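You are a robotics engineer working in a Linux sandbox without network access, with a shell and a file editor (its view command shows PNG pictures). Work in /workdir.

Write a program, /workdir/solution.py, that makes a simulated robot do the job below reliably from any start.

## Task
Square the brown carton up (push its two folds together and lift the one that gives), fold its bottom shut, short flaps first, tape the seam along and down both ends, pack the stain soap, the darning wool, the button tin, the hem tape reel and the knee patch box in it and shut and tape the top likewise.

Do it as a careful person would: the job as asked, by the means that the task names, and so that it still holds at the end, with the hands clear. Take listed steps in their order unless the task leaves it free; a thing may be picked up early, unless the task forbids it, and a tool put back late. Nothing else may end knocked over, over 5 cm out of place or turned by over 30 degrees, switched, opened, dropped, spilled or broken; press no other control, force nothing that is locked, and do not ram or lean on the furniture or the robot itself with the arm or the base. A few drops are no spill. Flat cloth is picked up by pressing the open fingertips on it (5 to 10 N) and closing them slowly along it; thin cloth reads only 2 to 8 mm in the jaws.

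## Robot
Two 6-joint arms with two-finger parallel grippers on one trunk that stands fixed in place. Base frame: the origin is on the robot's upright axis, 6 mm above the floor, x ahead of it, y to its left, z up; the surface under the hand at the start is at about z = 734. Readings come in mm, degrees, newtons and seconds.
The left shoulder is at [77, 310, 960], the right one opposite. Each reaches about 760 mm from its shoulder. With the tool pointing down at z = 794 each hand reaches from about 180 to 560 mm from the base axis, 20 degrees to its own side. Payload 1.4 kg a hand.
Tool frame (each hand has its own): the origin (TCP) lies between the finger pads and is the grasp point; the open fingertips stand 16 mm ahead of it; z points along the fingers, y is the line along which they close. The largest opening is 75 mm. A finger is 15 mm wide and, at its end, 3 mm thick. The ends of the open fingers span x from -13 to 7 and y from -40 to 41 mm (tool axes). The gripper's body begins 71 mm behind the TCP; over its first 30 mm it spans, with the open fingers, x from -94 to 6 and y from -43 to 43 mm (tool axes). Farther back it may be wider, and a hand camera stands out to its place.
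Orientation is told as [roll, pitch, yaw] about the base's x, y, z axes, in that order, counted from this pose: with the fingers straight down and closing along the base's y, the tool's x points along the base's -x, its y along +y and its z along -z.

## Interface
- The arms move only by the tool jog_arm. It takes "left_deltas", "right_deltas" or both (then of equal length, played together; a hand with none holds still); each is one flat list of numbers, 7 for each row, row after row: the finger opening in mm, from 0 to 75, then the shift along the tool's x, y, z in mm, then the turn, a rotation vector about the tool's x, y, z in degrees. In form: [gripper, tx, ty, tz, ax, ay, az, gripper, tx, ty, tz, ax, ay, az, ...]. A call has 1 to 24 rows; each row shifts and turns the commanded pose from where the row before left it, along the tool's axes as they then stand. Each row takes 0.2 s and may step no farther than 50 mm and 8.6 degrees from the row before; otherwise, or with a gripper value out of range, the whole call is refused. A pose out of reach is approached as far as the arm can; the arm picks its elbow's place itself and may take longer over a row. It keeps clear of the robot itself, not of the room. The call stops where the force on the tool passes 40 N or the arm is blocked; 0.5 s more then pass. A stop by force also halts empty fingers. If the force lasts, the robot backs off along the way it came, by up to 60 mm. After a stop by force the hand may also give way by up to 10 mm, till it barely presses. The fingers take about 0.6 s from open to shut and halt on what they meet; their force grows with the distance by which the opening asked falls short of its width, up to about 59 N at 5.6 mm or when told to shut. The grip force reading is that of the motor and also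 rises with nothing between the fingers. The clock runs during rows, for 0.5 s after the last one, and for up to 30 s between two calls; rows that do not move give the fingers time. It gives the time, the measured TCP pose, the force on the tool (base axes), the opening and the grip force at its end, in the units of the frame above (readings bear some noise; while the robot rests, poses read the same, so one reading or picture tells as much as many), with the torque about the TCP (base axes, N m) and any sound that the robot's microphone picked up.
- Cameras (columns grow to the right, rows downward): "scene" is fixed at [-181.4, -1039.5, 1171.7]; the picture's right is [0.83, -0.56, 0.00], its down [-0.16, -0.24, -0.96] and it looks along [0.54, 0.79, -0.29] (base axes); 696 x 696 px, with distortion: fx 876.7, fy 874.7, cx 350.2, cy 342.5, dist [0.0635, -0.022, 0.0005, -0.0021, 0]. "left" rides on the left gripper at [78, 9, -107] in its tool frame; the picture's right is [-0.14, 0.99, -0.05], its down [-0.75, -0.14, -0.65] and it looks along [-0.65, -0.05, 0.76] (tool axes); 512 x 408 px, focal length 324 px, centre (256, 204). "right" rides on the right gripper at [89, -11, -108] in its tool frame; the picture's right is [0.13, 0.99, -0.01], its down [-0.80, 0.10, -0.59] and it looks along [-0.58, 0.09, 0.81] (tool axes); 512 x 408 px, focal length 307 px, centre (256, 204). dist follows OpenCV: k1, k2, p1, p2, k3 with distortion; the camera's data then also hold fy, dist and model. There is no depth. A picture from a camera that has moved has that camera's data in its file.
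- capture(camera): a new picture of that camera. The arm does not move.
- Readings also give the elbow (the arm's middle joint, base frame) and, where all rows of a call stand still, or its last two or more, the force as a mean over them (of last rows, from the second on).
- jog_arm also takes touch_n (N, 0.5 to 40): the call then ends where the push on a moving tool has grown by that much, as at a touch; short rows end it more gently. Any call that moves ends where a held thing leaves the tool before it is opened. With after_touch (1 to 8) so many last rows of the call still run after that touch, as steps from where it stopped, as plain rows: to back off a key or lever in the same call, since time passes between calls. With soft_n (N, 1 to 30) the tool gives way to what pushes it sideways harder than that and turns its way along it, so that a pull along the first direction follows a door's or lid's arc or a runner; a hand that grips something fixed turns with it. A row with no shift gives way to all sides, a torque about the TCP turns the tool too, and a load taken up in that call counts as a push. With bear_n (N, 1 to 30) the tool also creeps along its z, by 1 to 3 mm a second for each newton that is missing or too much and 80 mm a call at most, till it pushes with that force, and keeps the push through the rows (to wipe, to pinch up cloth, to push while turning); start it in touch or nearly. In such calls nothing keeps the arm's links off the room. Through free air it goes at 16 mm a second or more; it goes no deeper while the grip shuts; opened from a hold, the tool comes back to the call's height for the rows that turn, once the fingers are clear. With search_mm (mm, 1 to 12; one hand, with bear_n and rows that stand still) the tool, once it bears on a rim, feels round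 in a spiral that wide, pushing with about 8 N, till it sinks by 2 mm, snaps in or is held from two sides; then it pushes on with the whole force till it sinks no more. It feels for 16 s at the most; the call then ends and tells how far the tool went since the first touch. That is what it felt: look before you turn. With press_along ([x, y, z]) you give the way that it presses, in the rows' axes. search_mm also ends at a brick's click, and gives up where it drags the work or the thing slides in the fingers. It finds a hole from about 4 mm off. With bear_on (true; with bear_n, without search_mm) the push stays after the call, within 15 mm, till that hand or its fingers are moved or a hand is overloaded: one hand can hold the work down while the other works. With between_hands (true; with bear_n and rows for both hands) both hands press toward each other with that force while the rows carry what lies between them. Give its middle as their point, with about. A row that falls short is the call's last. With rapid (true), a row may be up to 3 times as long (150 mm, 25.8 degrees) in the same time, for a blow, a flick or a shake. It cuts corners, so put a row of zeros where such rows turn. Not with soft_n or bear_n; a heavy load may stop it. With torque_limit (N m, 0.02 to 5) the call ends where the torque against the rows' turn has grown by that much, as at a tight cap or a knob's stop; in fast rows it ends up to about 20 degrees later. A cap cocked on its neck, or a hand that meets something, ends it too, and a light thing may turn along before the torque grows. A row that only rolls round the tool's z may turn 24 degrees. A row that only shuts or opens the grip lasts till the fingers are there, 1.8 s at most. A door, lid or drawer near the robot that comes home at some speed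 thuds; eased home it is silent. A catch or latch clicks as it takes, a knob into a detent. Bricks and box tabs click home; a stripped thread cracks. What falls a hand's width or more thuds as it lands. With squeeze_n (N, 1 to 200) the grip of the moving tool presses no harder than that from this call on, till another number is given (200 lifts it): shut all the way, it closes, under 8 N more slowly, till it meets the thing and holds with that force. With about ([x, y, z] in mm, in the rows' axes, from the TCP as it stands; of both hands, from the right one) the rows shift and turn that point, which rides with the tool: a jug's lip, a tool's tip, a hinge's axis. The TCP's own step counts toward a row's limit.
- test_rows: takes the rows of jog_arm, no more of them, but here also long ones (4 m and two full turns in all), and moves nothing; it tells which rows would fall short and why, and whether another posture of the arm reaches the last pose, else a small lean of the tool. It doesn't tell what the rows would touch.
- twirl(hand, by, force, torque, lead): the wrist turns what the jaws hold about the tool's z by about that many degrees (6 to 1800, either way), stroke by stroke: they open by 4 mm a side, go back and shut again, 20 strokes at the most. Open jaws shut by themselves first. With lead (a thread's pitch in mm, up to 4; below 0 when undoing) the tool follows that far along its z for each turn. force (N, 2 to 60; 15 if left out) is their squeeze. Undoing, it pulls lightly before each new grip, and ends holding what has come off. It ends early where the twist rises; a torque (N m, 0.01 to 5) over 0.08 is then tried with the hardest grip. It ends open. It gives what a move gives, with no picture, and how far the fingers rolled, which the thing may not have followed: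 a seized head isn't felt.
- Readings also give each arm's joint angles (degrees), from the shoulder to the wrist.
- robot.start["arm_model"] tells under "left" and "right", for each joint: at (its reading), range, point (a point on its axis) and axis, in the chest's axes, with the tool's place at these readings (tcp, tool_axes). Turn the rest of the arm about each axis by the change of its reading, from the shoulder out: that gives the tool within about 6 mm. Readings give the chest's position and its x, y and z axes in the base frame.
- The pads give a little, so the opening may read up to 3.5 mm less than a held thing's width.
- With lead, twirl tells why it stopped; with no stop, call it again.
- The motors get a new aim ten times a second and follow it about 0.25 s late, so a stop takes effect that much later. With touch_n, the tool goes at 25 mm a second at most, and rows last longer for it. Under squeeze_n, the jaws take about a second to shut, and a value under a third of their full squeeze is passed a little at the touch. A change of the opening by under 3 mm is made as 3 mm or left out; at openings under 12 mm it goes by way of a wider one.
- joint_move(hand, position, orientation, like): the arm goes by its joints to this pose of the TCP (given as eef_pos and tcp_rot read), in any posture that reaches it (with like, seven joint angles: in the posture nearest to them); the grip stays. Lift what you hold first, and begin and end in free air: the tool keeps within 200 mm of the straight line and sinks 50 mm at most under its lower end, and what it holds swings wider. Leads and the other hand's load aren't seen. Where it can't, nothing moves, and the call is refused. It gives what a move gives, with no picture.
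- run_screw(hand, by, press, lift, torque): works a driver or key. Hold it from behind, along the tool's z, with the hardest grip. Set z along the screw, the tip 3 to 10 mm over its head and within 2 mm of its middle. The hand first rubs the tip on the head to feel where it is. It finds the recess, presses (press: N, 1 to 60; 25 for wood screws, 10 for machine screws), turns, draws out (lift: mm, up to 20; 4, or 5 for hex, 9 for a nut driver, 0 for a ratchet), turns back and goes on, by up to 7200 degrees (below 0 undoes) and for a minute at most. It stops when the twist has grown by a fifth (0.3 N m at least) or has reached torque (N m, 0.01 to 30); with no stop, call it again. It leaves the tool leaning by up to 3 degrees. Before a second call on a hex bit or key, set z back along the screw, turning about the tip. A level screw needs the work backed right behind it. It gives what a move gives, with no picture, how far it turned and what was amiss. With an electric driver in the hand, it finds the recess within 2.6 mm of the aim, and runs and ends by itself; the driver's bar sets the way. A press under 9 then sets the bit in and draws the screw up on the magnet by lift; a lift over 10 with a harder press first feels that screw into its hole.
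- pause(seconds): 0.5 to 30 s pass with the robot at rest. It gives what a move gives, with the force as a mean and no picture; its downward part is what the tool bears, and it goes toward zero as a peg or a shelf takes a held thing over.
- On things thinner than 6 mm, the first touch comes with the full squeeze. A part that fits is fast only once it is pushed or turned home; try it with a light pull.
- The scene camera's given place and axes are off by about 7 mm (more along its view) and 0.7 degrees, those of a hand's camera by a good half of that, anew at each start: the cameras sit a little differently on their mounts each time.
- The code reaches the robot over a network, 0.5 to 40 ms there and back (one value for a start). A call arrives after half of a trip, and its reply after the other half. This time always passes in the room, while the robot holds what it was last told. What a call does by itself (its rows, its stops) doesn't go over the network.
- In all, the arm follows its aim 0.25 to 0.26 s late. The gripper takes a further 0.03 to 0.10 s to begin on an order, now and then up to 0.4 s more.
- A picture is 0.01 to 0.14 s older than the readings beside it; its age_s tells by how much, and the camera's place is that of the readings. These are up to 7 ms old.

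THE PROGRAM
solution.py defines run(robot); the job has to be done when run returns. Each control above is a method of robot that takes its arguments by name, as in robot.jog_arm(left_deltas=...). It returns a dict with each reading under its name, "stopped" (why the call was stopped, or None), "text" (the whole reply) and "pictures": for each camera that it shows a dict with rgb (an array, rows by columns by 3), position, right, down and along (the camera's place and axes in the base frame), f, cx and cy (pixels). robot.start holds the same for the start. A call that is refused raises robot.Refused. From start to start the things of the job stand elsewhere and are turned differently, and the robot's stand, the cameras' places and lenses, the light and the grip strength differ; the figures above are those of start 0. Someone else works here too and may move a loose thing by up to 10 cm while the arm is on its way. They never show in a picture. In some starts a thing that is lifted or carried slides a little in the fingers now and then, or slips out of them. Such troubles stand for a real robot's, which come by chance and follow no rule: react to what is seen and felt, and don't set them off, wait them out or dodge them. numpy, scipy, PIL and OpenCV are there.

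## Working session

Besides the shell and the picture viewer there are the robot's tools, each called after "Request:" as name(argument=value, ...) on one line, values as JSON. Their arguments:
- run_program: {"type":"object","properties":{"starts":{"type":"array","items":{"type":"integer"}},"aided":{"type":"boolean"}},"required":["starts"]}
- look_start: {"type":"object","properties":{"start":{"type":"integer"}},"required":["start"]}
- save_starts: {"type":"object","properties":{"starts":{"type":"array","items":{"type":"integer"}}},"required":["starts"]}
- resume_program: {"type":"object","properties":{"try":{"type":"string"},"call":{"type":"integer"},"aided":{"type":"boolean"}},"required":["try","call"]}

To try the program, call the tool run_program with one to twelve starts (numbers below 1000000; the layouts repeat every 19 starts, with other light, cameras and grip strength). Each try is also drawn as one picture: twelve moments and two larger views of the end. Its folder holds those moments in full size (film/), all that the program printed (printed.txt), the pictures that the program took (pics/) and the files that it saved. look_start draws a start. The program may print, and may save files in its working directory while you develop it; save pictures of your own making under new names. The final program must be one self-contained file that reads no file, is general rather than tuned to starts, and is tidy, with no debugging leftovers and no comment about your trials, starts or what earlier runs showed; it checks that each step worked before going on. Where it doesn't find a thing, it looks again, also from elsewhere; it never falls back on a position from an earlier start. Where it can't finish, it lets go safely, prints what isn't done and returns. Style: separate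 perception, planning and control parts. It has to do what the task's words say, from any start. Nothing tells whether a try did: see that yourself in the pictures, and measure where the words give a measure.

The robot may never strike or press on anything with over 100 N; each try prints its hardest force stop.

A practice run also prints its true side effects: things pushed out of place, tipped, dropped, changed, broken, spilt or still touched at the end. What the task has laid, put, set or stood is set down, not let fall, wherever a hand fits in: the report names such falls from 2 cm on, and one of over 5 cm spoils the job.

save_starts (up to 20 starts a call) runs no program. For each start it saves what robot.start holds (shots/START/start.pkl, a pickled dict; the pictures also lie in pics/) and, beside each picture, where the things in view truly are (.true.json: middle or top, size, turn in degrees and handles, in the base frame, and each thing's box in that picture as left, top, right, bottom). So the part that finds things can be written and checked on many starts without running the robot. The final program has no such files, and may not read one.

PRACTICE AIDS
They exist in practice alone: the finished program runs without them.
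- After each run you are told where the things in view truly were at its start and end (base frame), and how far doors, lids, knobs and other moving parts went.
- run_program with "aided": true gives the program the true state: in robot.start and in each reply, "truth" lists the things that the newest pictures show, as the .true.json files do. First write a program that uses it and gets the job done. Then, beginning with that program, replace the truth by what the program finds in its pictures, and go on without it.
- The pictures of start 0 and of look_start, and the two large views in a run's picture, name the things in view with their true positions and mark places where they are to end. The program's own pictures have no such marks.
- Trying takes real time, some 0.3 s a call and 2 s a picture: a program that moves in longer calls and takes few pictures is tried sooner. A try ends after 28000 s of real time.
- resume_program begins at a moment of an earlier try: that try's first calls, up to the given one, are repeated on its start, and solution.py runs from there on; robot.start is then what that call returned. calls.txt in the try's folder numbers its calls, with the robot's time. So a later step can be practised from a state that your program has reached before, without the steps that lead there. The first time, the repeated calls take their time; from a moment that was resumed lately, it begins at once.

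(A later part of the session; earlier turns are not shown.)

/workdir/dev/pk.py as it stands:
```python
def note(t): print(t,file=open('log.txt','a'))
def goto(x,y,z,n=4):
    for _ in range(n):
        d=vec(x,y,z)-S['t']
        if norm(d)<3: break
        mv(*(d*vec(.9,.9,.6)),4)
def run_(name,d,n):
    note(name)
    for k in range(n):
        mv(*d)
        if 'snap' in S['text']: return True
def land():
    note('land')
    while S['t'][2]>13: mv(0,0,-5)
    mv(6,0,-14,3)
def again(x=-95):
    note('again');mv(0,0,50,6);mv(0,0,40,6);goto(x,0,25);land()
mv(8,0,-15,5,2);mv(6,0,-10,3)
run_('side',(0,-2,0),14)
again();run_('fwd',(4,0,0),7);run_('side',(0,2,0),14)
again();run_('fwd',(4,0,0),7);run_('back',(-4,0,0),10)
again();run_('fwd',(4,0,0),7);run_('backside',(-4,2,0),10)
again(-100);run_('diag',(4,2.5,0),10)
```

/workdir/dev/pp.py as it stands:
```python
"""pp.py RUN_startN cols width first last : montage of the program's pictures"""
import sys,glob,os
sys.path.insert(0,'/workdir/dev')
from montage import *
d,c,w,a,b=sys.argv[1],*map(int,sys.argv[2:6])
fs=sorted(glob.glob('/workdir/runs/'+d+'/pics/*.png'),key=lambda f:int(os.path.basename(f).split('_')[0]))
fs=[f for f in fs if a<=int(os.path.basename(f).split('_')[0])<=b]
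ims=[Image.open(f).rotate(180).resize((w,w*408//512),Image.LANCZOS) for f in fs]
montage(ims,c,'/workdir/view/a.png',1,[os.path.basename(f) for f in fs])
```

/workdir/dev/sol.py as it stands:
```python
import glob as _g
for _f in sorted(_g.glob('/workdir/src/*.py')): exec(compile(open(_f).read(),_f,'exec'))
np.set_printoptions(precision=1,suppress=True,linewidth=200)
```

```bash
cd /workdir && cat src/40_finding.py; cat src/35_fitting.py; cat dev/use; ls dev
```

```text
# ============================================================== perception: finding things

def palette_of(views, carton):
    """Each camera's white and its tint of the table, as told by the flat carton's colour."""
    palette = {}
    on_card = apply(carton.left_fold, list(product(range(30, 350, 20), range(-100, 101, 20), [10])))
    beside = apply(carton.left_fold, list(product(range(30, 400, 10), (-160, -145, 145, 160), [0])))
    for hand in HANDS:
        card, table = (np.nanmedian([view.colours(spots) for view in views if view.hand == hand], (0, 1))
                       for spots in (on_card, beside))
        white = card * (1.13, 1.36, 1.83)
        palette[hand] = Light(white, tint_of(table / white))
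    return palette


def find_flat(views, body, heights, reach, turns):
    """Find a flat body by its edges: roughly as seen from overhead at some heights, then exactly in the views."""
    match, top, found = Match(views, body), corners_of(body.blocks())[:, 2].max(), []
    for height in heights:
        overhead = Match([Overhead(views, height)], body)
        for peak in overhead.sweep(body.moved(shift(0, 0, height - top) @ body.pose), reach, 10, turns, 3):
            found.append(overhead.refine(partial(nudged, peak), (10, 10, .1, .1, .1, 5), (3, 2, 2)))
    body = match.refine(partial(nudged, match.best(found, 3)), (20, 20, 10, .5, .5, 8))
    return body if match.confirms(body) else None


def best_views(views, middle):
    """The views in the order of how much they show of the table about a point."""
    spots = middle + list(product(range(-140, 141, 35), range(-100, 101, 25), [0]))
    return sorted(views, key=lambda view: -np.isfinite(view.colours(spots)).sum() * unit(place(view.pose) - middle)[2])


def find_scene(views):
    """The flat carton, the tray to its left with the goods on it, and the gun to its right; None if one is missing."""
    flat = Carton(np.eye(4)).lying(shift(470, 25, 0) @ turn('z', -90), 2)
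    carton = find_flat(views, flat, TABLE_AT_MOST - vec(12, 21, 30), (150, 250), np.arange(-44, 45, 4))
    if not carton:
        return None
    floor, fold = carton.pose[2, 3] - flat.pose[2, 3], carton.left_fold[1, 3]
    tray = find_flat(views, Thing(TRAY, shift(460, fold + 160, 0)), [floor + 6], 130, np.arange(-90, 90, 4))
    if not tray:
        return None
    scene = Scene(floor, carton, {TRAY: tray}, palette_of(views, carton))
    for guess in [Thing(GUN, shift(460, fold - 520, 0))] + [Thing(name, tray.pose) for name in GOODS]:
        guess = scene.resting(guess)
        best = best_views(views, place(guess.pose))
        scene.things[guess.name] = find_thing(best[:5], scene, guess, 160) or find_thing(best[4:10], scene, guess, 160)
        if not scene.things[guess.name]:
            return None
    return scene


def set_down(carton, floor):
    """The carton on the table, on the side that is nearest to facing it."""
    sides = [axis(carton.pose, 'z'), axis(carton.wall(0), 'y'), axis(carton.wall(1), 'y')]
    up = max((side * np.sign(side[2]) for side in sides), key=lambda side: side[2])
    carton = nudged(carton, np.r_[0 * Z, np.degrees(np.cross(up, Z))])
    return carton.moved(shift(0, 0, floor - corners_of(carton.blocks())[:, 2].min()) @ carton.pose)


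def sheared(carton, corner):
    return carton.lying(carton.left_fold, corner) if carton.pose[2, 1] > .9 else replace(carton, corner=corner)


def shows_tape(view, light, carton):
    """Whether the seam is of a deeper orange than the flaps beside it, nearly all the way."""
    on, off = (tint_of(view.colours(apply(carton.lid, vec(np.arange(-100, 101, 10)[:, None], np.r_[ys, -ys], 0)))
                       / light.white).mean(1) @ (1, .3) for ys in (np.arange(6, 13), np.arange(45, 59, 2)))
    return carton.pose[2, 2] > .9 and (on > off + 12).sum() > 4 + 3 * (on <= off + 12).sum()


def fit_carton(match, guess):
    """Search the carton's place, the angle of its walls and of each flap by turns, then refine them together."""
    def scan(build, values, blur):
        return build(values[match.score(build(values), blur).argmax()])

    def reshaped(carton, blur):
        if carton.pose[2, 1] > .9:
            return scan(partial(sheared, carton), np.arange(2., 105, 2), blur)
        for k in LONG + SHORT if free_flaps else ():
            angles = np.arange(-12., 96, 3) if k in LONG else np.arange(-54., 115, 3)
            scores = match.score(carton.folded([k], angles), blur) - 2 * np.minimum(np.abs(angles - guess.upper[k]), 25)
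            carton = carton.folded([k], angles[scores.argmax()])
        return carton

    def refined(carton, blurs):
        def build(x):
            walls = nudged(sheared(carton, carton.corner + x[..., 6]), x)
            return replace(walls, upper=tuple((carton.upper + x[..., 7:]).T))
        return match.refine(build, [20, 20, 2, .4, .4, 8, 5] + [4 if free_flaps else .5] * 4, blurs)

    free_flaps = guess.pose[2, 2] > .9 and not guess.shut
    peaks = match.sweep(guess, 130, 16, np.arange(-32, 33, 8), 6, 2)
    carton = match.best([refined(reshaped(peak, 4), (7, 6, 5, 4, 3, 3)) for peak in [guess] + peaks])
    return refined(reshaped(carton, 2), (3, 2, 2, 1.5, 1.5))


def find_carton(views, scene, guesses, carried=()):
    match = Match(views, guesses[0], scene.palette, [*scene.screens(), *carried])
    fits = [fit_carton(match, set_down(replace(guess, taped=False), scene.floor)) for guess in guesses]
    taped = [replace(fit, taped=True) for fit in fits
             if fit.shut and any(shows_tape(view, scene.palette[view.hand], fit) for view in views)]
    carton = match.best(list(filter(match.confirms, taped)) or fits)
    return carton if match.confirms(carton) else None


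def find_thing(views, scene, guess, reach):
    """The thing within reach of where it was; a box may have been tipped over."""
    def fit(tipped):
        thing = scene.resting(replace(guess, tipped=tipped))
        match = Match(views, thing, None if browned else scene.palette, scene.screens(thing.name))
        if thing.name == GUN:
            peaks = match.sweep(thing, reach, 10, np.arange(-48, 49, 6), 4)
            peaks += map(thing.moved, peaks[0].pose @ shift(ROLL) @ turn('z', vec(-7, -3, 3, 7)) @ shift(-ROLL))
        else:
            peaks = match.sweep(thing, reach, 8, [0] if thing.round else np.arange(-90, 90, 12), 4)
        thing = match.best([match.refine(partial(nudged, scene.resting(peak)), (10, 10, 1.5, .4, .4, 8))
                            for peak in [thing] + peaks])
        return thing if match.confirms(thing) else None

    browned = guess.shape[0].paint == 'white' and scene.holds(guess)        # by the glow of the walls
    may_tip = guess.name in GOODS and not guess.round and len(views) > 1
    return fit(guess.tipped) or (fit(not guess.tipped) if may_tip else None)


def find_held(views, guess):
    """Between the fingers, a thing can only slide and turn in the plane of the pads."""
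    def slid(x):
        return guess.moved(guess.pose @ shift(guess.handle + x[..., :3]) @ turn('y', x[..., 3]) @ shift(-guess.handle))

    def fit(spread, sunk=0):
        first = best_of(lambda x: match.score(slid(x), 3) - 8 * ((x / spread)**2).sum(1),
                        spread, vec(0, 0, -sunk, 0), 5, 200)[0]
        return match.refine(lambda x: slid(first + x), (3, .8, 2.5, 2.5), (4, 3, 3, 2, 2))

    match = Match(views, guess)
    near, far = fit((6, 1.5, 5, 5)), match.best([fit((18, 1.5, 8, 10)), fit((10, 1.5, 12, 6), 15)])
    fits = (far, near) if match.score(far) > match.score(near) + 60 else (near, far)
    return next((found for share in (.52, .42) for found in fits if match.confirms(found, share)), None)


NOTICED = 12        # a smaller shift may be no more than the cameras' own error


def apart(one, other):
    return norm((corners_of(one.blocks()) - corners_of(other.blocks()))[:, :2]).mean()


def still_there(views, scene, body, carried=()):
    """The body where the pictures show it; None if they speak against its being about where it is believed to be."""
    match = Match(views, body, scene.palette, [*scene.screens(body.name), *carried])
    found = match.refine(partial(nudged, body), (6, 6, 2, .5, .5, 3), (9, 8, 7, 6, 5, 4, 3, 3))
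    hit, length = np.ravel(match.tally(found, 3))[:2]
    return found if apart(found, body) < 2 * NOTICED and hit > .6 * length - 50 else None
# ============================================================== perception: fitting models to pictures

# A tint is how much redder than green and how much yellower than blue a colour is, in percent.
# Each paint has its palest tint, and how far its hue may stray.
PAINTS = {'card': (15, 31, .25), 'wood': (13, 26, .25), 'tape': (28, 50, .25), 'red': (50, 28, .2),
          'yellow': (6, 70, .2), 'purple': (10, -19, .5), 'teal': (-26, -14, .15), 'green': (-20, 9, .2)}
GLOSSY = ('yellow', 'purple', 'teal', 'green')      # glare may wash these out
MOULDED = ('red',)                                  # rounded, so that only the outline shows
Light = namedtuple('Light', 'white table')
Marks = namedtuple('Marks', 'vectors kind block')
Sight = namedtuple('Sight', 'spots pixel across slant bare length area')
Tally = namedtuple('Tally', 'hit length painted area')
FACE, CREASE, OUTLINE = range(3)


def tint_of(balanced):
    return np.log(balanced + np.float32(.03)) @ np.float32([[100, 50], [-100, 50], [0, -100]])


def likeness(picture, paint, palette):
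    """For each pixel, from -1 to 1, how much more it looks like the paint than like the table or the room."""
    if paint is None or palette is None:
        return np.zeros(picture.free.shape, np.int8)
    light = palette[picture.hand]
    balanced = cv2.GaussianBlur(picture.rgb / np.float32(light.white), (0, 0), 1.2)
    red, yellow = np.moveaxis(tint_of(balanced), -1, 0)

    def off(tint, palest, deepest):
        a, b = tint[0], tint[1] / 2
        depth = np.clip((red * a + yellow / 2 * b) / (a * a + b * b + 1), palest, deepest)
        return np.sqrt((red - depth * a)**2 + (yellow / 2 - depth * b)**2)

    if paint == 'white':
        return np.clip(np.minimum(3 - off((0, 0), 0, 0) / 4, 8 * balanced[..., 1] - 3), -1, .5)
    room = np.minimum(off(light.table, -.5, 1.2), 6 + PAINTS[paint][2] * off((0, 0), 0, 0))
    glare = np.clip(np.maximum(balanced / 1.2, picture.rgb / 250).max(-1) * 10 - 9, 0, paint in GLOSSY)
    return np.clip((room - off(PAINTS[paint], 1, 6)) / 5, glare - 1, 1) * np.minimum(8 * balanced.max(-1), 1)


@cache
def marks_on(half, drum, rounded, spacing):
    """Marks on a block's faces and edges: a place, a step along the edge and the normals on both sides of each."""
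    def spread(a, b, apart):
        count = int(norm(b - a) / apart + .7)
        return [a + (b - a) * (k + .5) / count for k in range(count)]

    def edge(a, b, kind, *normals, share=1):
        spots = spread(a, b, spacing)
        return [(kind, (spot, share * (b - a) / len(spots), *normals)) for spot in spots]

    def face(a, b, up, normal):
        spots = [spot for foot in spread(a, b, 2 * spacing) for spot in spread(foot, foot + up, 2 * spacing)]
        area = normal * norm(b - a) * norm(up) / max(len(spots), 1)
        return [(FACE, (spot, 0 * Z, area, area)) for spot in spots if not drum or norm(spot[:2]) < half[0]]

    half = vec(*half)
    angles = np.arange(0, 360, 20) if drum else vec(45, 135, 225, 315)
    ring = vec(cos(angles), sin(angles), 0) * half * (1.015 if drum else 2**.5)
    normals = unit(np.cross(np.roll(ring, -1, 0) - ring, Z))
    board, top, marks = half.min() < 5, half * Z, []
    crease = OUTLINE if rounded else CREASE
    for k, (a, b) in enumerate(zip(ring, np.roll(ring, -1, 0))):
        marks += edge(a + top, b + top, OUTLINE if board else crease, normals[k], Z)
        marks += edge(a - top, b - top, crease, normals[k], -Z)
        marks += edge(a - top, a + top, OUTLINE if drum or board else crease, normals[k], normals[k - 1],
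                      share=.6 if board else 1)
        marks += [] if drum else face(a - top, b - top, 2 * top, normals[k])
    for side in (1, -1):
        marks += face(half * (-1, -1, side), half * (1, -1, side), 2 * half * Y, side * Z)
    return tuple(map(np.array, zip(*marks)))


def marks_of(blocks, spacing):
    """All marks of a body, so arranged that one product with its blocks' poses places them."""
    parts = []
    for k, block in enumerate(blocks):
        kind, own = marks_on(tuple(block.half), block.drum, block.paint in MOULDED and not block.drum, spacing)
        slots = np.zeros((4, len(blocks), 4, len(kind)), np.float32)
        slots[:, k, :3], slots[0, k, 3] = own.transpose(1, 2, 0), 1
        parts.append((slots.reshape(4, 4 * len(blocks), -1), kind, np.full(len(kind), k)))
    return Marks(*(np.concatenate(part, -1) for part in zip(*compress(parts, (block.paint for block in blocks)))))


def sight_of(picture, marks, blocks, around=None):
    """Where the marks fall in each trial of a body, and how many pixels of edge or face each one shows.

    Blocks hide marks only if those around the body are given.
    """
    poses = np.concatenate(np.broadcast_arrays(*(block.pose for block in blocks)), -1)
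    rows = np.float32(inv(picture.pose) @ poses).reshape(-1, 4, poses.shape[-1])[:, :3].swapaxes(0, 1)
    at, along, first, second = (rows @ vectors for vectors in marks.vectors)
    facing, other_facing, scale = -(at * first).sum(0), -(at * second).sum(0), picture.focal / np.maximum(at[2], 30)
    spots = at[:2] * scale + np.float32(picture.centre)[:, None, None]
    along = (along[:2] - at[:2] * along[2] * scale / picture.focal) * scale
    length = np.sqrt(along[0]**2 + along[1]**2 + 1e-9)
    bare = np.where(marks.kind == OUTLINE, facing * other_facing < 0, np.maximum(facing, other_facing) > 0)
    for k, (pose, half, _, drum) in enumerate([] if around is None else blocks + around):
        into = np.float32(inv(pose) @ picture.pose).reshape(-1, 4, 4)[:, :3]
        slow = 1 / (into[..., :3] @ at.swapaxes(0, 1) + 1e-6)
        middle, reach = -into[..., 3:] * slow, np.abs(slow) * np.float32(half * (1 - .2 * drum * (1 - Z)) + .5)[:, None]
        enter, leave = (middle - reach).max(1), (middle + reach).min(1)
        bare &= (enter > np.minimum(leave, 1)) | (leave < 0) | (marks.block == k)
    pixel = picture.pixel(spots)
    seen = picture.free[pixel] & (at[2] > 30) & bare
    slant = np.int8(np.arctan2(along[1], along[0]) * (SLANTS / np.pi) + (SLANTS + .5)) % SLANTS
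    area = facing * scale**3 / picture.focal
    return Sight(spots, pixel, np.array([-along[1], along[0]]) / length, slant, bare,
                 length * (seen & (marks.kind != FACE)), area * (seen & (marks.kind == FACE)))


class Match:
    """Weighs poses and shapes of a body against the edges and colours in some pictures."""

    def __init__(self, pictures, body, palette=None, around=()):
        blocks = body.blocks()
        self.pictures, self.palette, self.around = pictures, palette, list(around)
        self.marks = marks_of(blocks, 5 if max(blocks[0].half) < 70 else 14)
        self.common = .8 if palette and blocks[0].paint == 'card' else 0     # much else is brown, too
        self.paints = []
        for picture in pictures:
            maps = {paint: likeness(picture, paint, palette) for paint in {block.paint for block in blocks}}
            self.paints.append(np.array(list(maps.values())))
        self.layer = np.array([list(maps).index(block.paint) for block in blocks])

    def tally(self, body, blur, marks=None):
        """Given each picture's marks, nothing is taken to hide them."""
        blocks, sums = body.blocks(), 0
        hits = np.float32(np.exp(-(np.arange(256) / 4 / blur)**2 / 2))
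        for picture, paints, own in zip(self.pictures, self.paints, marks or [self.marks] * len(self.pictures)):
            sight = sight_of(picture, own, blocks, None if marks else self.around)
            sums += np.sum([sight.length * hits[picture.edges[(sight.slant, *sight.pixel)]], sight.length,
                            sight.area * paints[(self.layer[own.block], *sight.pixel)], sight.area], -1)
        return Tally(*sums)

    def score(self, body, blur=1.5, marks=None):
        tally = self.tally(body, blur, marks)
        return tally.hit - .35 * tally.length + (tally.painted - (0 if marks else self.common) * tally.area) / 20

    def confirms(self, body, share=.52):
        """Enough edges must fit; the better they do, the more the colour may be off."""
        hit, length, painted, area = np.ravel(self.tally(body, 1.5))
        return hit > share * length + 20 and painted >= -(.1 + 1.5 * over(hit / length, .65)) * area

    def best(self, bodies, blur=1.5):
        return max(bodies, key=lambda body: self.score(body, blur)[0])

    def sweep(self, body, reach, step, turns, blur, count=3):
        """The best few places of the body on a level grid about where it is."""
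        turned, marks = nudged(body, vec(0, 0, 0, 0, 0, turns)).blocks(), []
        for picture in self.pictures:
            bare = sight_of(picture, self.marks, turned, self.around).bare.mean(0) > .3
            kept = np.random.default_rng(0).permutation(np.flatnonzero(bare))[:200]
            marks.append(Marks(*(part[..., kept] for part in self.marks)))
        xs, ys = (step * np.arange(-(r // step), r // step + 1) for r in np.broadcast_to(reach, 2))
        trials = np.array([(x, y, 0, 0, 0, yaw) for x in xs for y in ys for yaw in turns], float)
        scores = np.concatenate([self.score(nudged(body, some), blur, marks)
                                 for some in np.array_split(trials, len(trials) // 250 + 1)])
        found = []
        for _ in range(count):
            peak = trials[scores.argmax()]
            scores[norm((trials - peak) / (step, step, 1, 1, 1, 8)) < 2.5] = -np.inf
            found.append(nudged(body, peak))
        return found

    def refine(self, build, spread, blurs=(6, 5, 4, 3, 3, 2, 2, 1.5, 1.5)):
        """The body, built from parameters that lie about so far from zero, whose edges fit best."""
        spread, offsets = np.array(spread, float), np.arange(-15, 16)
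        x, steps = 0 * spread, .1 * np.eye(len(spread) + 1, len(spread), -1)
        for blur in blurs:
            trials = build(x + steps).blocks()
            blocks = [block._replace(pose=block.pose.reshape(-1, 4, 4)[0]) for block in trials]
            stiffness, pull = np.diag(spread**-2), -x / spread**2
            for picture in self.pictures:
                shown = sight_of(picture, self.marks, blocks, self.around).length[0] > 0
                sight = sight_of(picture, Marks(*(part[..., shown] for part in self.marks)), trials)
                spots, across = sight.spots[:, :1], sight.across[:, :1]
                away = picture.edges[(sight.slant[0], *picture.pixel(spots + offsets[:, None] * across))] / 4
                shares = np.exp(-2 * away**2 - (offsets[:, None] / blur)**2 / 2)
                slopes = ((sight.spots[:, 1:] - spots) * across).sum(0) / .1
                weights = sight.length[0] / 25 / blur / (shares.sum(0) + .3)
                stiffness += slopes * weights * shares.sum(0) @ slopes.T
                pull += slopes * weights @ (offsets @ shares)
            x += np.linalg.solve(stiffness, pull)
        return build(x)


def nudged(body, x):
    """The body shifted, and turned about its middle, by the first six parameters."""
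    middle = place(body.pose)
    return body.moved(shift(middle + x[..., :3]) @ spin(x[..., 3:6]) @ shift(-middle) @ body.pose)
#!/bin/bash
# dev/use "until='3step', real='all'"   (resume state is found by the hands' places)
printf "import sys; sys.path.insert(0,'/workdir/dev')\nimport lab\ndef run(robot): lab.run(robot,%s)\n" "$1" > /workdir/solution.py
__pycache__
build
cal7.npy
corner.py
drops.json
dryall
ed.py
ends.py
far.py
farlook.py
fh.py
fh2.py
fh3.py
g
g1.py
g2.py
g3.py
guns.py
h1.py
hold.py
inpick.py
k1.py
k2.py
k3.py
k4.py
lab.py
lagrows.py
last
leans.py
leans2.py
leans3.py
legs.py
montage.py
near.py
ov.py
p1.py
p2.py
p3.py
p4.py
p5.py
p6.py
p7.py
p8.py
p9.py
packed.py
packsim.py
peek.py
peek2.py
pics.py
pk.py
pp.py
py
rips.py
seg
show
side.py
side2.py
sides.py
skews.py
sol.py
st.py
states
stick.py
sum
t1.py
tapes.py
tl
to1.py
unused.py
use
w.py
walls.py
x1.py
x2.py
x3.py
x4.py
x5.py
x6.py
x7.py
y1.py
y2.py
y3.py
z1.py
z2.py
z3.py
z4.py
```

```bash
cd /workdir && cat dev/lab.py
```

```text
"""dev harness: truth-backed finders, logs, dumps, marks for resuming, dry runs"""
import glob,sys,os,pickle,json,time,traceback,copy
import sol
from sol import *
def I(v): return '['+' '.join('%d'%x for x in np.round(np.ravel(v)))+']'
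WALLS=('right','back','left','front')
TRUE={GUN:'red tape gun',TRAY:'goods board'}
def true_carton(T,seen,flipped=False):
    g=lambda n:seen.get(n,{}).get('now',0)
    th=[T[n]['now'] if n!='back wall' else 180-T[n]['now'] for n in('right wall','left wall','back wall') if n in T] or [g('right wall')]
    c=Carton(np.eye(4),float(np.mean(th)),tuple(g(w+' bottom flap') for w in WALLS),tuple(g(w+' top flap') for w in WALLS));A=[];B=[]
    for k,w in enumerate(WALLS):
        n='brown carton' if k==3 else w+' wall'
        if n in T: A.append(place(c.wall(k)));B.append(T[n]['centre'])
        for lo,e in enumerate((' bottom flap',' top flap')):
            if w+e in T: A+=[place(c.flap(k,None,lo)),place(c.flap_block(k,None,lo).pose)];B+=[T[w+e]['pivot'],T[w+e]['centre']]
    if len(A)<4: return None if T is seen else true_carton(seen,seen,flipped)
    A,B=np.array(A),np.array(B);R=spin(Rotation.align_vectors(B-B.mean(0),A-A.mean(0))[0].as_rotvec(degrees=True));c=replace(c,pose=shift(B.mean(0))@R@shift(-A.mean(0)))
    return c.other_end() if flipped else c
def half_turned(c):
    r=lambda a:(a[2],a[3],a[0],a[1]);return Carton(c.pose@turn('z',180),c.corner,r(c.upper),r(c.lower))
def like(c,g):
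    if c is None: return None
    return max((c,half_turned(c),c.other_end(),half_turned(c.other_end())),key=lambda o:np.trace((inv(g.pose)@o.pose)[:3,:3])-np.abs(np.r_[o.lower]-g.lower).sum()/60)
def true_thing(T,name,guess=None):
    t=T.get(TRUE.get(name,name))
    if t is None: return None
    yaw=t['yaw']+(90 if t['size'][1]>t['size'][0]+5 else 0)
    if guess is None or t['tilt']<2: 
        if guess is not None and name!=GUN: yaw=heading(guess.pose)+wrap(yaw-heading(guess.pose),180)*(not SHAPES[name][0].drum)
        return Thing(name,shift(t['centre'])@turn('z',yaw))
    G=guess.pose
    if name!=GUN: return Thing(name,shift(t['centre']-place(G))@G)
    from scipy.optimize import least_squares
    def res(x):
        P=G@shift(x[:3])@spin(x[3:]);return np.r_[place(P)-t['centre'],apply(P,HANDLE)-t['handles'][0],wrap(heading(P)-t['yaw'])*norm(P[:2,0]),acos(P[2,2])-t['tilt'],x[3:]*.02]
    x=least_squares(res,np.zeros(6)).x;return Thing(name,G@shift(x[:3])@spin(x[3:]))
def cs(c): return 'none' if c is None else 'C%s y%.0f t%.0f sq%.0f u%s'%(I(place(c.pose)),heading(c.pose),acos(c.pose[2,2]),c.corner,I(c.upper))+(' l'+I(c.lower) if np.abs(wrap(np.r_[c.lower],90)).max()>3 else '')
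def ts(t): return 'none' if t is None else '%s y%.0f'%(I(place(t.pose)),heading(t.pose))
class Spy:
    def __init__(s,robot,P): s.rb=robot;s.start=robot.start;s.r=dict(robot.start);s.n=0;s.Refused=getattr(robot,'Refused',KeyError);s.seen={};s.T={};s.P=P;s.up(s.r)
    def up(s,r):
        if 'truth' in r: s.T={t['name'].replace('brown carton ',''):t for t in r['truth']};s.seen.update(s.T)
    def __getattr__(s,name):
        def f(**k):
            r=getattr(s.rb,name)(**k);s.n+=1;s.r.update(r);s.up(r)
            ex=[l for l in r['text'].split('\n') if l and not l.startswith(('time','left_','right_','chest','left joints allow','right joints allow','taken','stops so far'))]
            if ex: s.P('  #',s.n,ex)
            return r
        return f
class Stop(BaseException): pass
FINDERS=('find_scene','find_carton','find_thing','find_held','still_there')
def run(robot,real=(),resume=None,until=None,calls=10**6,snap=True,first=None,last=None):
    dry=isinstance(robot,Dry);f=robot.out if dry else open('log.txt','w');t0=time.time()
    lagf=None if dry else open('lag.txt','w')
    def P(*a): print(*a,file=f,flush=True)
    spy=Spy(robot,P);aided='truth' in robot.start;state=dict(step=0);real=FINDERS if real=='all' else real
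    def say(*a):
        P('!!',*a)
        if not dry: print(spy.n,*a)
    sol.print=say
    if not dry and robot.start.get('time',9)>1:
        S=robot.start
        def far(p):
            A=pickle.load(open(p,'rb'))['bench']['arms'];return sum(norm(place(A[h].read_pose)-S[h+'_eef_pos']) if h+'_eef_pos' in S else norm(place(A[h].read_pose@A[h].told_mount)-S['pictures'][h]['position']) if h in S['pictures'] else 0 for h in HANDS)
        resume=min(glob.glob('/workdir/runs/%s*/s_*.pkl'%(resume or '')),key=far);P('resumed',resume,far(resume))
        st=pickle.load(open(resume,'rb'));bench=Bench.__new__(Bench);bench.__dict__.update(st['bench'],robot=spy,at_work=(),wary=True);spy.n=st['n'];spy.seen={**st['seen'],**spy.seen};state=st['state']
        for h,a in bench.arms.items():
            if 'cal' in st: SHOULDER[h],ZERO[h]=st['cal'][0][h],st['cal'][1][h]
            else: ZERO[h],a.sag=a.zero,np.zeros(6)
    else: bench=Bench(spy)
    def tc(g=None):
        g=g or (bench.scene and bench.scene.carton)
        if dry and g: return replace(g,taped=g.shut)
        c=true_carton(spy.T,spy.seen) if aided and not dry else None
        return like(c,g) if g else c
    def t_scene(views):
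        if dry: return robot.scene
        things={n:true_thing(spy.seen,n) for n in SHAPES}
        return Scene(float(spy.seen['brown carton']['foot_top_z'][0]),true_carton(spy.seen,spy.seen),things) if all(things.values()) else None
    def t_thing(views,scene,g,*a): return g if dry else true_thing(spy.seen,g.name,g)
    def t_still(views,scene,body,*a):
        t=tc() if isinstance(body,Carton) else t_thing(views,scene,body);return t
    truth=dict(find_scene=t_scene,find_carton=lambda v,s,g,*a:tc(g[0]),find_thing=t_thing,find_held=lambda v,g:t_thing(v,0,g),still_there=t_still)
    def finder(name):
        own=ORIG.get(name)
        def g(*a):
            t=truth[name](*a) if aided else None;c0=time.process_time()
            for v in a[0]: v.__dict__.pop('edges',0)
            if not dry: pickle.dump((a,t),open('d_%04d_%s.pkl'%(spy.n,name),'wb'))
            r=own(*a) if name in real else t
            sh=lambda x:cs(x) if isinstance(x,Carton) else ts(x) if isinstance(x,Thing) else '%.1f %s %s'%(x.floor,cs(x.carton),[ts(q) for q in x.things.values()]) if isinstance(x,Scene) else x
            P(spy.n,'==',name,sh(r),*(['(%.1fs)'%(time.process_time()-c0)] if name in real else []),*(['\n      true',sh(t)] if name in real and aided else []),*(['was',ts(a[1])] if name=='find_held' else []));return r
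        return g
    for name in FINDERS: setattr(sol,name,finder(name))
    def cal(views):
        if dry: return {h:robot.rng.normal(size=15)*USUAL_ERRORS*(robot.k>18) for h in HANDS}
        pickle.dump(views,open('d_%04d_calibrate.pkl'%spy.n,'wb'));e=ORIG['calibrate'](views);P('cal',e);return e
    sol.calibrate=cal
    def take_(b,thing,pick):
        if dry: robot.width[pick.hand]=thing.width
        return ORIG['take'](b,thing,pick)
    sol.take=take_
    def mark(tag):
        P('MARK',spy.n,tag,'sim %.0f real %.0f'%(spy.r.get('time',0),time.time()-t0))
        if not dry: pickle.dump(dict(bench={k:v for k,v in bench.__dict__.items() if k!='robot' and not callable(v)},n=spy.n,seen=spy.seen,state=state,cal=(dict(SHOULDER),dict(ZERO))),open('s_%04d.pkl'%spy.n,'wb'))
        else: pickle.dump(bench.scene,open('/workdir/view/dry/%s_%d.pkl'%(robot.k,spy.n),'wb'))
        if spy.n>calls or until and (until==tag or until=='%d%s'%(state['step'],tag)): raise Stop
    def play(moves,**k):
        fr=sys._getframe(1)
        while fr.f_code.co_name in('move','push','hold','travel'): fr=fr.f_back
        try: Motion.play(bench,moves,**k)
        finally:
            o=[spy.n,'%s:%d'%(fr.f_code.co_name[:8],fr.f_lineno)]
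            if aided and not dry and bench.scene:
                c=cs(tc((bench.scene.doubts+[None])[0]))
                if c!=state.get('c'): o.append(c)
                state['c']=c
            for h in moves:
                a=bench.arms[h]
                if not dry: print(spy.n,int(h=='right'),int(fr.f_code.co_name in('go','park')),a.weight,*np.round(np.r_[a.read,a.lag,a.slack,a.push],3),file=lagf,flush=True)
                o+=[h[0].upper()+I(a.tip)]+(['q'+I(inverse(h,a.aim))] if dry else ['m'+I(a.miss),'F'+I(a.force),'g%.0f'%a.gap])
                if a.held and aided and not dry:
                    g=a.held.moved(a.pose@a.held.pose);t=true_thing(spy.T,g.name,g)
                    if t: o.append('held'+I(place(t.pose)-place(g.pose)))
                    if t and fr.f_code.co_name=='roll_along':
                        G=inv(tc().lid)@t.pose;o.append('T%s lean %.0f yaw %.0f roll %.0f'%(I(apply(G,ROLLER)),atan2(-G[0,0],-G[2,0]),90-acos(G[0,2]),90-acos(G[2,2])))
            P(*o)
    bench.play=play
    def attempt(act,*d): mark(act.__name__);return Bench.attempt(bench,act,*d)
    bench.attempt=attempt
    def pack_(b,name): mark(name);return ORIG['pack'](b,name)
    sol.pack=pack_
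    def stepper(k,fn):
        def g(b): state['step']=k;mark('step');fn(b)
        return g
    sol.STEPS=[(w,stepper(k,fn)) for k,(w,fn) in enumerate(ORIG['STEPS'])][state['step']:];sol.Bench=lambda r:bench
    try:
        if first: exec(open('/workdir/dev/'+first).read() if first.endswith('.py') else first,dict(vars(sol),b=bench,bench=bench,Stop=Stop,P=P,spy=spy,mark=mark,I=I))
        sol.run(spy)
        if last: exec(open('/workdir/dev/'+last).read(),dict(vars(sol),b=bench,P=P))
    except Stop: P('stopped')
    except Exception: P(traceback.format_exc());print(traceback.format_exc()[-600:])
    sol.Bench=Bench;P('END',spy.n,'sim %.0f real %.0f cpu %.0f'%(spy.r.get('time',0),time.time()-t0,time.process_time()))
sol.Arm.adrift=False
ORIG=dict(vars(sol))
def why(space,tools):
    """which limit binds at each pose"""
    for T in np.reshape(tools,(-1,4,4)):
        q=inverse(space.hand,T);c,r=arm_balls(space.hand,q,space.carried);B=BODY+space.blocks;D=np.array([(block_distance(c,[b])-r).reshape(-1,len(r)).min(0) for b in B]);i,j=np.unravel_index(D.argmin(),D.shape)
        print(space.hand[0],I(place(T)),'q',I(q),'room %.0f floor %.0f block %.0f (#%d %s ball %s) all %.0f'%(joint_room(q),(c[:,2]-r).min()-space.floor,D.min(),i,B[i].paint,I(space.carried[j]) if j<len(space.carried) else j-len(space.carried),space.clearance(q)))
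def verbose():
    def settle(score,spread,start,what,at_least=-6,**k):
        x,best=best_of(score,spread,np.array(start,float),**k);print(what,x,'%.1f'%best);e=Space.ease
        def ease(s,t,enough=15): why(s,t);return e(s,t,enough)
        Space.ease=ease;score(x[None]);Space.ease=e;return x
    sol.settle=settle
class Dry:
    def __init__(s,k,out):
        s.out=out;s.k=k;s.rng=np.random.default_rng(k);k%=19;s.start=pickle.load(open(f'/workdir/shots/{k}/start.pkl','rb'));T={}
        for c in['scene','left','right']:
            for t in json.load(open(f'/workdir/shots/{k}/pics/000_{c}.true.json'))['things']: T.setdefault(t['name'].replace('brown carton ',''),t)
        fs=[g for g in glob.glob('/workdir/runs/*/d_*_find_scene.pkl') if int(g.split('start')[1].split('/')[0])%19==k];fs=[t for t in(pickle.load(open(g,'rb'))[1] for g in fs[:3]) if t]
        if fs: s.scene=Scene(fs[0].floor,fs[0].carton,fs[0].things)
        else:
            c=true_carton(T,T);z=round(c.left_fold[2,3]);th={n:true_thing(T,n) for n in SHAPES};p=np.mean([T[n]['centre'] for n in GOODS if n in T],0);g=apply(c.left_fold,(530,0,29));print('missing',[n for n in th if not th[n]],file=out)
            th[GUN]=th[GUN] or Thing(GUN,shift(np.clip(g[0]-40,400,510),*g[1:])@turn('z',-15));th[TRAY]=th[TRAY] or Thing(TRAY,shift(*p[:2],z+3))
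            s.scene=Scene(z,c,{n:t or Thing(n,shift(p+(0,120,0))) for n,t in th.items()})
        s.start['truth']=list(T.values());s.a={h:Arm(h,s.start) for h in HANDS};s.c={h:s.a[h].command for h in HANDS};s.r=dict(s.start);s.width=dict(left=3,right=3)
    def reply(s,**k):
        fr=sys._getframe(1)
        while fr and fr.f_code.co_name!='roll_along': fr=fr.f_back
        r=s.r;r.update(text='taken heard snap' if fr and fr.f_locals['roll'] in CUTTING[2:] else 'taken heard rip' if fr and fr.f_locals['roll'].press>3 else 'taken',stopped=None,pictures={});r['time']+=.5+.2*max(len(k.get(h+'_deltas',[])) for h in HANDS)/7
        for h in HANDS:
            for d in np.reshape(k.get(h+'_deltas',[]),(-1,7)):
                assert 0<=d[0]<=75 and np.isfinite(d).all(),d
                s.c[h]=T=s.c[h]@shift(d[1:4])@spin(d[4:]);a=told_joints(h,T);g=1 if h=='right' else -1
                if d[0]>r[h+'_opening']+1 and r[h+'_opening']==s.width[h]: s.width[h]=3
                r[h+'_opening']=max(d[0],s.width[h])
                r[h+'_eef_pos']=list(place(T));r[h+'_tcp_rot']=list(Rotation.from_matrix((T@turn('y',180))[:3,:3]).as_euler('xyz',degrees=True));r[h+'_joint angles']=[g*a[0],a[1],0,a[2]+90,a[3],90-g*a[4],g*a[5]]
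            C=s.c[h]@s.a[h].told_mount;r['pictures'][h]=dict(s.start['pictures'][h],position=place(C),along=axis(C,'z'),right=axis(C,'x'))
        return r
    jog_arm=pause=capture=joint_move=reply
if __name__=='__main__':
    os.makedirs('/workdir/view/dry',exist_ok=True);row=Arm.row;sol.FRICTION=sol.FRICTION*1e-3;sol.DRAG=sol.DRAG*0
    def free(s,aim,opening,push): s.weight=0;return row(s,aim,opening,0*push)
    Arm.row=free
    for k in sys.argv[1:]:
        t=time.time();fn='/workdir/view/dry/%s.txt'%k;run(Dry(int(k),open(fn,'w')));L=open(fn).read().split('\n');bad=[l[3:] for l in L if l.startswith('!!')]
        print(k,L[-2],'%.0fs'%(time.time()-t),[b[-70:] for b in dict.fromkeys(bad)],flush=True)
```

```bash
cd /workdir && cat dev/peek.py; cat dev/peek2.py; ls runs/116_start241/pics | grep png | sort -n | awk -F_ '$1>780' | tr '\n' ' '; sed -n '760,$p' runs/116_start241/calls.txt | awk '{printf "%s:%s:%s ", $1,$2,substr($4,1,3)}'
```

```text
from lab import *
def run(robot):
    S=robot.start;T={t['name'].replace('brown carton ',''):t for t in S['truth']}
    for cam in ('scene','left'):
        r=robot.capture(camera=cam);T.update({t['name'].replace('brown carton ',''):t for t in r['truth']})
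    c=true_carton(T,T);c=c if c.pose[2,2]>0 else c.other_end()
    a=Arm.__new__(Arm);a.hand='right';a.note(S)
    g=true_thing(T,GUN,Thing(GUN,a.read_pose@inv(GUN_GRIP)));P=inv(c.lid)@g.pose
    print(cs(c),'roller',I(apply(P,ROLLER)),'lean %.0f'%atan2(-P[0,0],-P[2,0]),'axle',np.round(P[:3,2],2),'F',S['right_wrist_force'],'heard',S['text'].partition('heard')[2][:20])
from lab import *
def run(robot):
    S=dict(robot.start);T={}
    def up(r): T.update({t['name'].replace('brown carton ',''):t for t in r['truth']});S.update(r)
    up(S)
    for cam in ('scene','left','right'): up(robot.capture(camera=cam))
    a=Arm.__new__(Arm);a.hand='right'
    def show(tag=''):
        c=true_carton(T,T);c=c if c.pose[2,2]>0 else c.other_end();a.note(S)
        g=true_thing(T,GUN,Thing(GUN,a.read_pose@inv(GUN_GRIP)));P=inv(c.lid)@g.pose
        if 'grip' not in S: S['grip']=inv(a.read_pose)@g.pose;S['lid']=c.lid
        S['p']=p=apply(inv(S['lid'])@a.read_pose@S['grip'],ROLLER);S['t']=apply(P,ROLLER)
        print(tag,I(S['t']),np.round(p[:2],1),S['text'].partition('heard')[2][:20].strip(),file=open('log.txt','a'))
        return c.lid
    lid=show('start')
    def mv(along,across,upw,rows=1,lean=0):
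        G=a.read_pose@inv(GUN_GRIP);p=apply(G,ROLLER)
        D=inv(a.read_pose)@shift(p+lid[:3,:3]@vec(along,across,upw)/rows)@spin(axis(lid,'y')*lean/rows)@shift(-p)@a.read_pose
        up(robot.jog_arm(right_deltas=[0,*map(float,place(D)),*map(float,rotvec_of(D))]*rows));show(I([along,across,upw]))
    exec(open('/workdir/dev/pk.py').read(),dict(globals(),**locals()))
781_left.png 782_right.png 785_left.png 786_right.png 794_left.png 795_right.png 797_left.png 798_right.png 808_left.png 809_right.png 811_left.png 812_right.png 822_left.png 823_right.png 827_left.png 828_right.png 847_left.png 848_right.png 851_left.png 852_right.png 858_right.png 860_right.png 871_right.png 924_right.png 935_left.png 936_right.png 938_left.png 939_right.png 944_right.png 946_right.png 955_right.png 965_right.png 967_right.png 976_right.png 985_right.png 987_right.png 996_right.png 1005_right.png 1007_right.png 1016_right.png 1029_left.png 1030_right.png 1032_left.png 1033_right.png 1038_right.png 1040_right.png 1049_right.png 1058_right.png 1060_right.png 1069_right.png 1078_right.png 1080_right.png 1089_right.png 1099_right.png 1101_right.png 1110_right.png 1122_left.png 1123_right.png 760:1573.0:jog 761:1573.0:cap 762:1573.0:cap 763:1579.9:jog 764:1580.8:jog 765:1584.8:jog 766:1584.9:cap 767:1584.9:cap 768:1586.6:jog 769:1587.5:jog 770:1588.4:jog 771:1589.3:jog 772:1590.3:jog 773:1591.2:jog 774:1592.1:jog 775:1593.0:jog 776:1594.0:jog 777:1595.1:jog 778:1596.0:jog 779:1602.5:pau 780:1605.9:jog 781:1607.8:jog 782:1609.6:jog 783:1615.0:jog 784:1616.1:jog 785:1619.9:jog 786:1619.9:cap 787:1620.0:cap 788:1624.4:jog 789:1629.4:jog 790:1629.4:cap 791:1629.4:cap 792:1631.1:jog 793:1634.7:jog 794:1635.8:jog 795:1639.2:jog 796:1639.2:cap 797:1642.5:jog 798:1642.5:cap 799:1644.5:jog 800:1645.4:jog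 801:1647.3:jog 802:1648.3:jog 803:1650.6:jog 804:1651.5:jog 805:1652.4:jog 806:1654.5:jog 807:1660.0:jog 808:1664.3:jog 809:1664.3:cap 810:1667.4:jog 811:1668.4:jog 812:1669.3:jog 813:1670.2:jog 814:1671.1:jog 815:1672.2:jog 816:1673.1:jog 817:1674.4:jog 818:1675.5:jog 819:1676.4:jog 820:1677.8:jog 821:1679.3:jog 822:1680.8:jog 823:1682.3:jog 824:1683.5:jog 825:1684.6:jog 826:1685.9:jog 827:1686.8:jog 828:1688.2:jog 829:1689.3:jog 830:1693.4:jog 831:1694.7:jog 832:1696.1:jog 833:1697.4:jog 834:1699.3:jog 835:1701.5:jog 836:1703.6:jog 837:1705.6:jog 838:1707.2:jog 839:1708.3:jog 840:1709.2:jog 841:1710.1:jog 842:1711.0:jog 843:1712.5:jog 844:1713.8:jog 845:1714.9:jog 846:1716.0:jog 847:1717.3:jog 848:1718.2:jog 849:1719.2:jog 850:1720.5:jog 851:1721.7:jog 852:1722.7:jog 853:1724.3:jog 854:1726.1:jog 855:1729.2:jog 856:1732.5:jog 857:1733.9:jog 858:1735.7:jog 859:1737.0:jog 860:1738.9:jog 861:1738.9:cap 862:1744.9:jog 863:1748.4:jog 864:1750.1:jog 865:1752.1:jog 866:1753.4:jog 867:1754.3:jog 868:1756.0:jog 869:1758.6:jog 870:1762.6:jog 871:1766.2:jog 872:1766.2:cap 873:1766.2:cap 874:1772.2:jog 875:1772.3:cap 876:1772.3:cap 877:1774.0:jog 878:1777.5:jog 879:1778.6:jog 880:1781.8:jog 881:1781.8:cap 882:1785.1:jog 883:1785.1:cap 884:1787.1:jog 885:1788.0:jog 886:1790.0:jog 887:1790.9:jog 888:1793.6:jog 889:1794.5:jog 890:1795.5:jog 891:1797.6:jog 892:1797.6:cap 893:1799.7:jog 894:1801.4:jog 895:1803.4:jog 896:1804.7:jog 897:1805.6:jog 898:1807.3:jog 899:1809.9:jog 900:1812.8:jog 901:1812.8:cap 902:1816.2:jog 903:1816.2:cap 904:1818.2:jog 905:1819.1:jog 906:1821.0:jog 907:1822.0:jog 908:1824.1:jog 909:1825.0:jog 910:1825.9:jog 911:1828.1:jog 912:1828.1:cap 913:1830.2:jog 914:1831.9:jog 915:1834.0:jog 916:1835.4:jog 917:1836.3:jog 918:1838.0:jog 919:1840.5:jog 920:1843.5:jog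 921:1843.5:cap 922:1846.8:jog 923:1846.8:cap 924:1848.8:jog 925:1849.7:jog 926:1851.7:jog 927:1852.6:jog 928:1854.7:jog 929:1855.6:jog 930:1856.5:jog 931:1858.7:jog 932:1858.7:cap 933:1860.8:jog 934:1862.5:jog 935:1864.7:jog 936:1866.0:jog 937:1866.9:jog 938:1868.6:jog 939:1871.3:jog 940:1874.3:jog 941:1874.3:cap 942:1877.6:jog 943:1877.6:cap 944:1879.8:jog 945:1880.8:jog 946:1882.7:jog 947:1883.6:jog 948:1885.7:jog 949:1886.6:jog 950:1887.5:jog 951:1889.7:jog 952:1889.7:cap 953:1891.8:jog 954:1893.6:jog 955:1895.7:jog 956:1897.0:jog 957:1897.9:jog 958:1899.7:jog 959:1902.2:jog 960:1903.5:jog 961:1905.3:jog 962:1910.8:jog 963:1915.4:jog 964:1915.4:cap 965:1915.4:cap 966:1920.7:jog 967:1920.7:cap 968:1920.7:cap 969:1922.4:jog 970:1926.0:jog 971:1927.1:jog 972:1931.8:jog 973:1931.8:cap 974:1935.1:jog 975:1935.1:cap 976:1937.2:jog 977:1938.1:jog 978:1940.0:jog 979:1940.9:jog 980:1943.0:jog 981:1944.0:jog 982:1944.9:jog 983:1947.0:jog 984:1947.0:cap 985:1949.1:jog 986:1950.9:jog 987:1952.8:jog 988:1954.1:jog 989:1955.0:jog 990:1956.8:jog 991:1959.3:jog 992:1962.3:jog 993:1962.3:cap 994:1965.5:jog 995:1965.6:cap 996:1967.6:jog 997:1968.6:jog 998:1970.5:jog 999:1971.5:jog 1000:1973.7:jog 1001:1974.6:jog 1002:1975.5:jog 1003:1977.6:jog 1004:1977.7:cap 1005:1979.8:jog 1006:1981.5:jog 1007:1983.7:jog 1008:1985.0:jog 1009:1985.9:jog 1010:1987.6:jog 1011:1990.3:jog 1012:1993.3:jog 1013:1993.3:cap 1014:1996.6:jog 1015:1996.6:cap 1016:1998.6:jog 1017:1999.5:jog 1018:2001.5:jog 1019:2002.4:jog 1020:2004.5:jog 1021:2005.4:jog 1022:2006.3:jog 1023:2008.5:jog 1024:2008.5:cap 1025:2010.6:jog 1026:2012.4:jog 1027:2014.5:jog 1028:2015.8:jog 1029:2016.7:jog 1030:2018.5:jog 1031:2021.2:jog 1032:2024.2:jog 1033:2024.2:cap 1034:2027.5:jog 1035:2027.5:cap 1036:2029.5:jog 1037:2030.4:jog 1038:2032.3:jog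 1039:2033.2:jog 1040:2035.4:jog 1041:2036.3:jog 1042:2037.2:jog 1043:2039.3:jog 1044:2039.4:cap 1045:2041.5:jog 1046:2043.2:jog 1047:2045.3:jog 1048:2046.6:jog 1049:2047.5:jog 1050:2049.3:jog 1051:2051.8:jog 1052:2053.1:jog 1053:2054.9:jog 1054:2060.4:jog 1055:2065.0:jog 1056:2065.0:cap 1057:2065.0:cap 1058:2069.8:jog 1059:2073.6:jog 
```

```bash
cd /workdir && python3 dev/pp.py 116_start241 4 450 847 944; cat src/55_plans.py | sed -n 350,400p
```

```text
        def score(p):
            poses = tool(p[:, None], checked)
            edgewise, flatwise = ((axis(poses, name) * inward).sum(-1) for name in 'xy')
            skew = np.max([np.abs(flatwise), .03 - edgewise, edgewise - .35], 0)
            ease = space.least(poses, tool(p[:, None], [0, 13], 25), enough=8)
            return ease - skew**2 @ duty - over(skew, .5).max(1) * 60 - .03 * norm(p[:, 3:])

        starts = [(*tilt, roll, -tilt[0], 5) for tilt in ((0, 8), (-16, 22)) for roll in range(15, 360, 60)]
        p = settle(score, (8, 6, 25, 8, 10), starts, 'turn the carton over', -10, rounds=9, count=400)
        return lambda *where: tool(p, *where)

    tools = {'left': grip('left', 1, ((10, 11, 12, 13), (0, .1, .5, 1)), (90, 90, 90, 90, 90, 90, 10, 3)),
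             'right': grip('right', -1, ((3, 9), (0, 1)), (2, 2, 2, 2, 30, 60, 90, 90))}
    return course, tools, carton.moved(end @ turn('y', by) @ inv(start) @ carton.pose)


# ============================================================== planning: taping

GUN_GRIP = shift(-50, HANDLE[1], -5) @ turn('y', 150)
OFF_END = LENGTH / 2 + BOARD + ROLLER_RADIUS
DRAWN_ASIDE = 2     # the pressing arm gives way to the left

# The roller's course in the lid's frame: along, up, the gun's lean, the force on the carton and
# the direction in which tape is drawn, if it is. It goes round the corners in the air.
Roll = namedtuple('Roll', 'along up lean press draw', defaults=(None,))
READY = Roll(-142, -5, 24, 0)
ONTO_FAR_END = [Roll(-138, -49, 16, 0), Roll(-OFF_END, -49, 14, 1), Roll(-OFF_END, -48, 14, 7)]
UP_FAR_END = [Roll(-OFF_END, -42, 14, 7), Roll(-OFF_END, -36, 15, 7, 90), Roll(-OFF_END, -28, 16, 7, 90),
              Roll(-OFF_END, -19, 18, 7, 90), Roll(-OFF_END, -10, 21, 6, 90)]
ROUND_CORNER = [Roll(-OFF_END, 5, 23, 0, 90), Roll(-120, 24, 26, 0, 80), Roll(-106, 25, 28, 0, 80),
                Roll(-93, 12, 30, 2), Roll(-90, 12, 30, 8)]
ONTO_LID = [Roll(-83, 12, 32, 9, 0), Roll(-70, 12, 34, 9, 0), Roll(-70, 12, 34, 9)]
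ALONG_SEAM = [Roll(along, 12, 40 + along / 12, 9, 0) for along in (-55, -30, 0, 30, 55, 74, 85, 92, 98, 104)]
ONTO_NEAR_END = [Roll(105, 12, 50, 0, 0), Roll(120, 12, 50, 0, 0), Roll(132, 4, 50, 0, -30), Roll(134, -7, 50, 0, -60),
                 Roll(OFF_END, -13, 50, 2, -90)]
DOWN_NEAR_END = [Roll(OFF_END, -17, 50, 4.5, -90), Roll(OFF_END, -28, 50, 5, -90), Roll(OFF_END, -40, 49, 5.5, -90),
                 Roll(OFF_END, -48, 48, 5.5, -90)]
CUTTING = [Roll(OFF_END, up, lean, 5.5, -90) for up, lean in ((-51, 41), (-53, 34), (-55, 26), (-56, 18))]
AWAY = [Roll(145, 10, 42, 0), Roll(100, 60, 42, 0)]


def sits_well(held):
    """Whether the gun is held nearly as it is meant to be."""
    slid = place(inv(held.pose)) - place(GUN_GRIP)
    return abs(slid[0]) < 18 and abs(slid[2]) < 11 and norm(rotvec_of(held.pose @ GUN_GRIP)) < 7


def gun_at(lid, roll, skew=(0, 0)):
    """The gun at a point of its course; skew is its turn off the seam's line at the far and at the near end."""
    turned = np.dot(skew, .5 + vec(-.5, .5) * roll.along / OFF_END)
```

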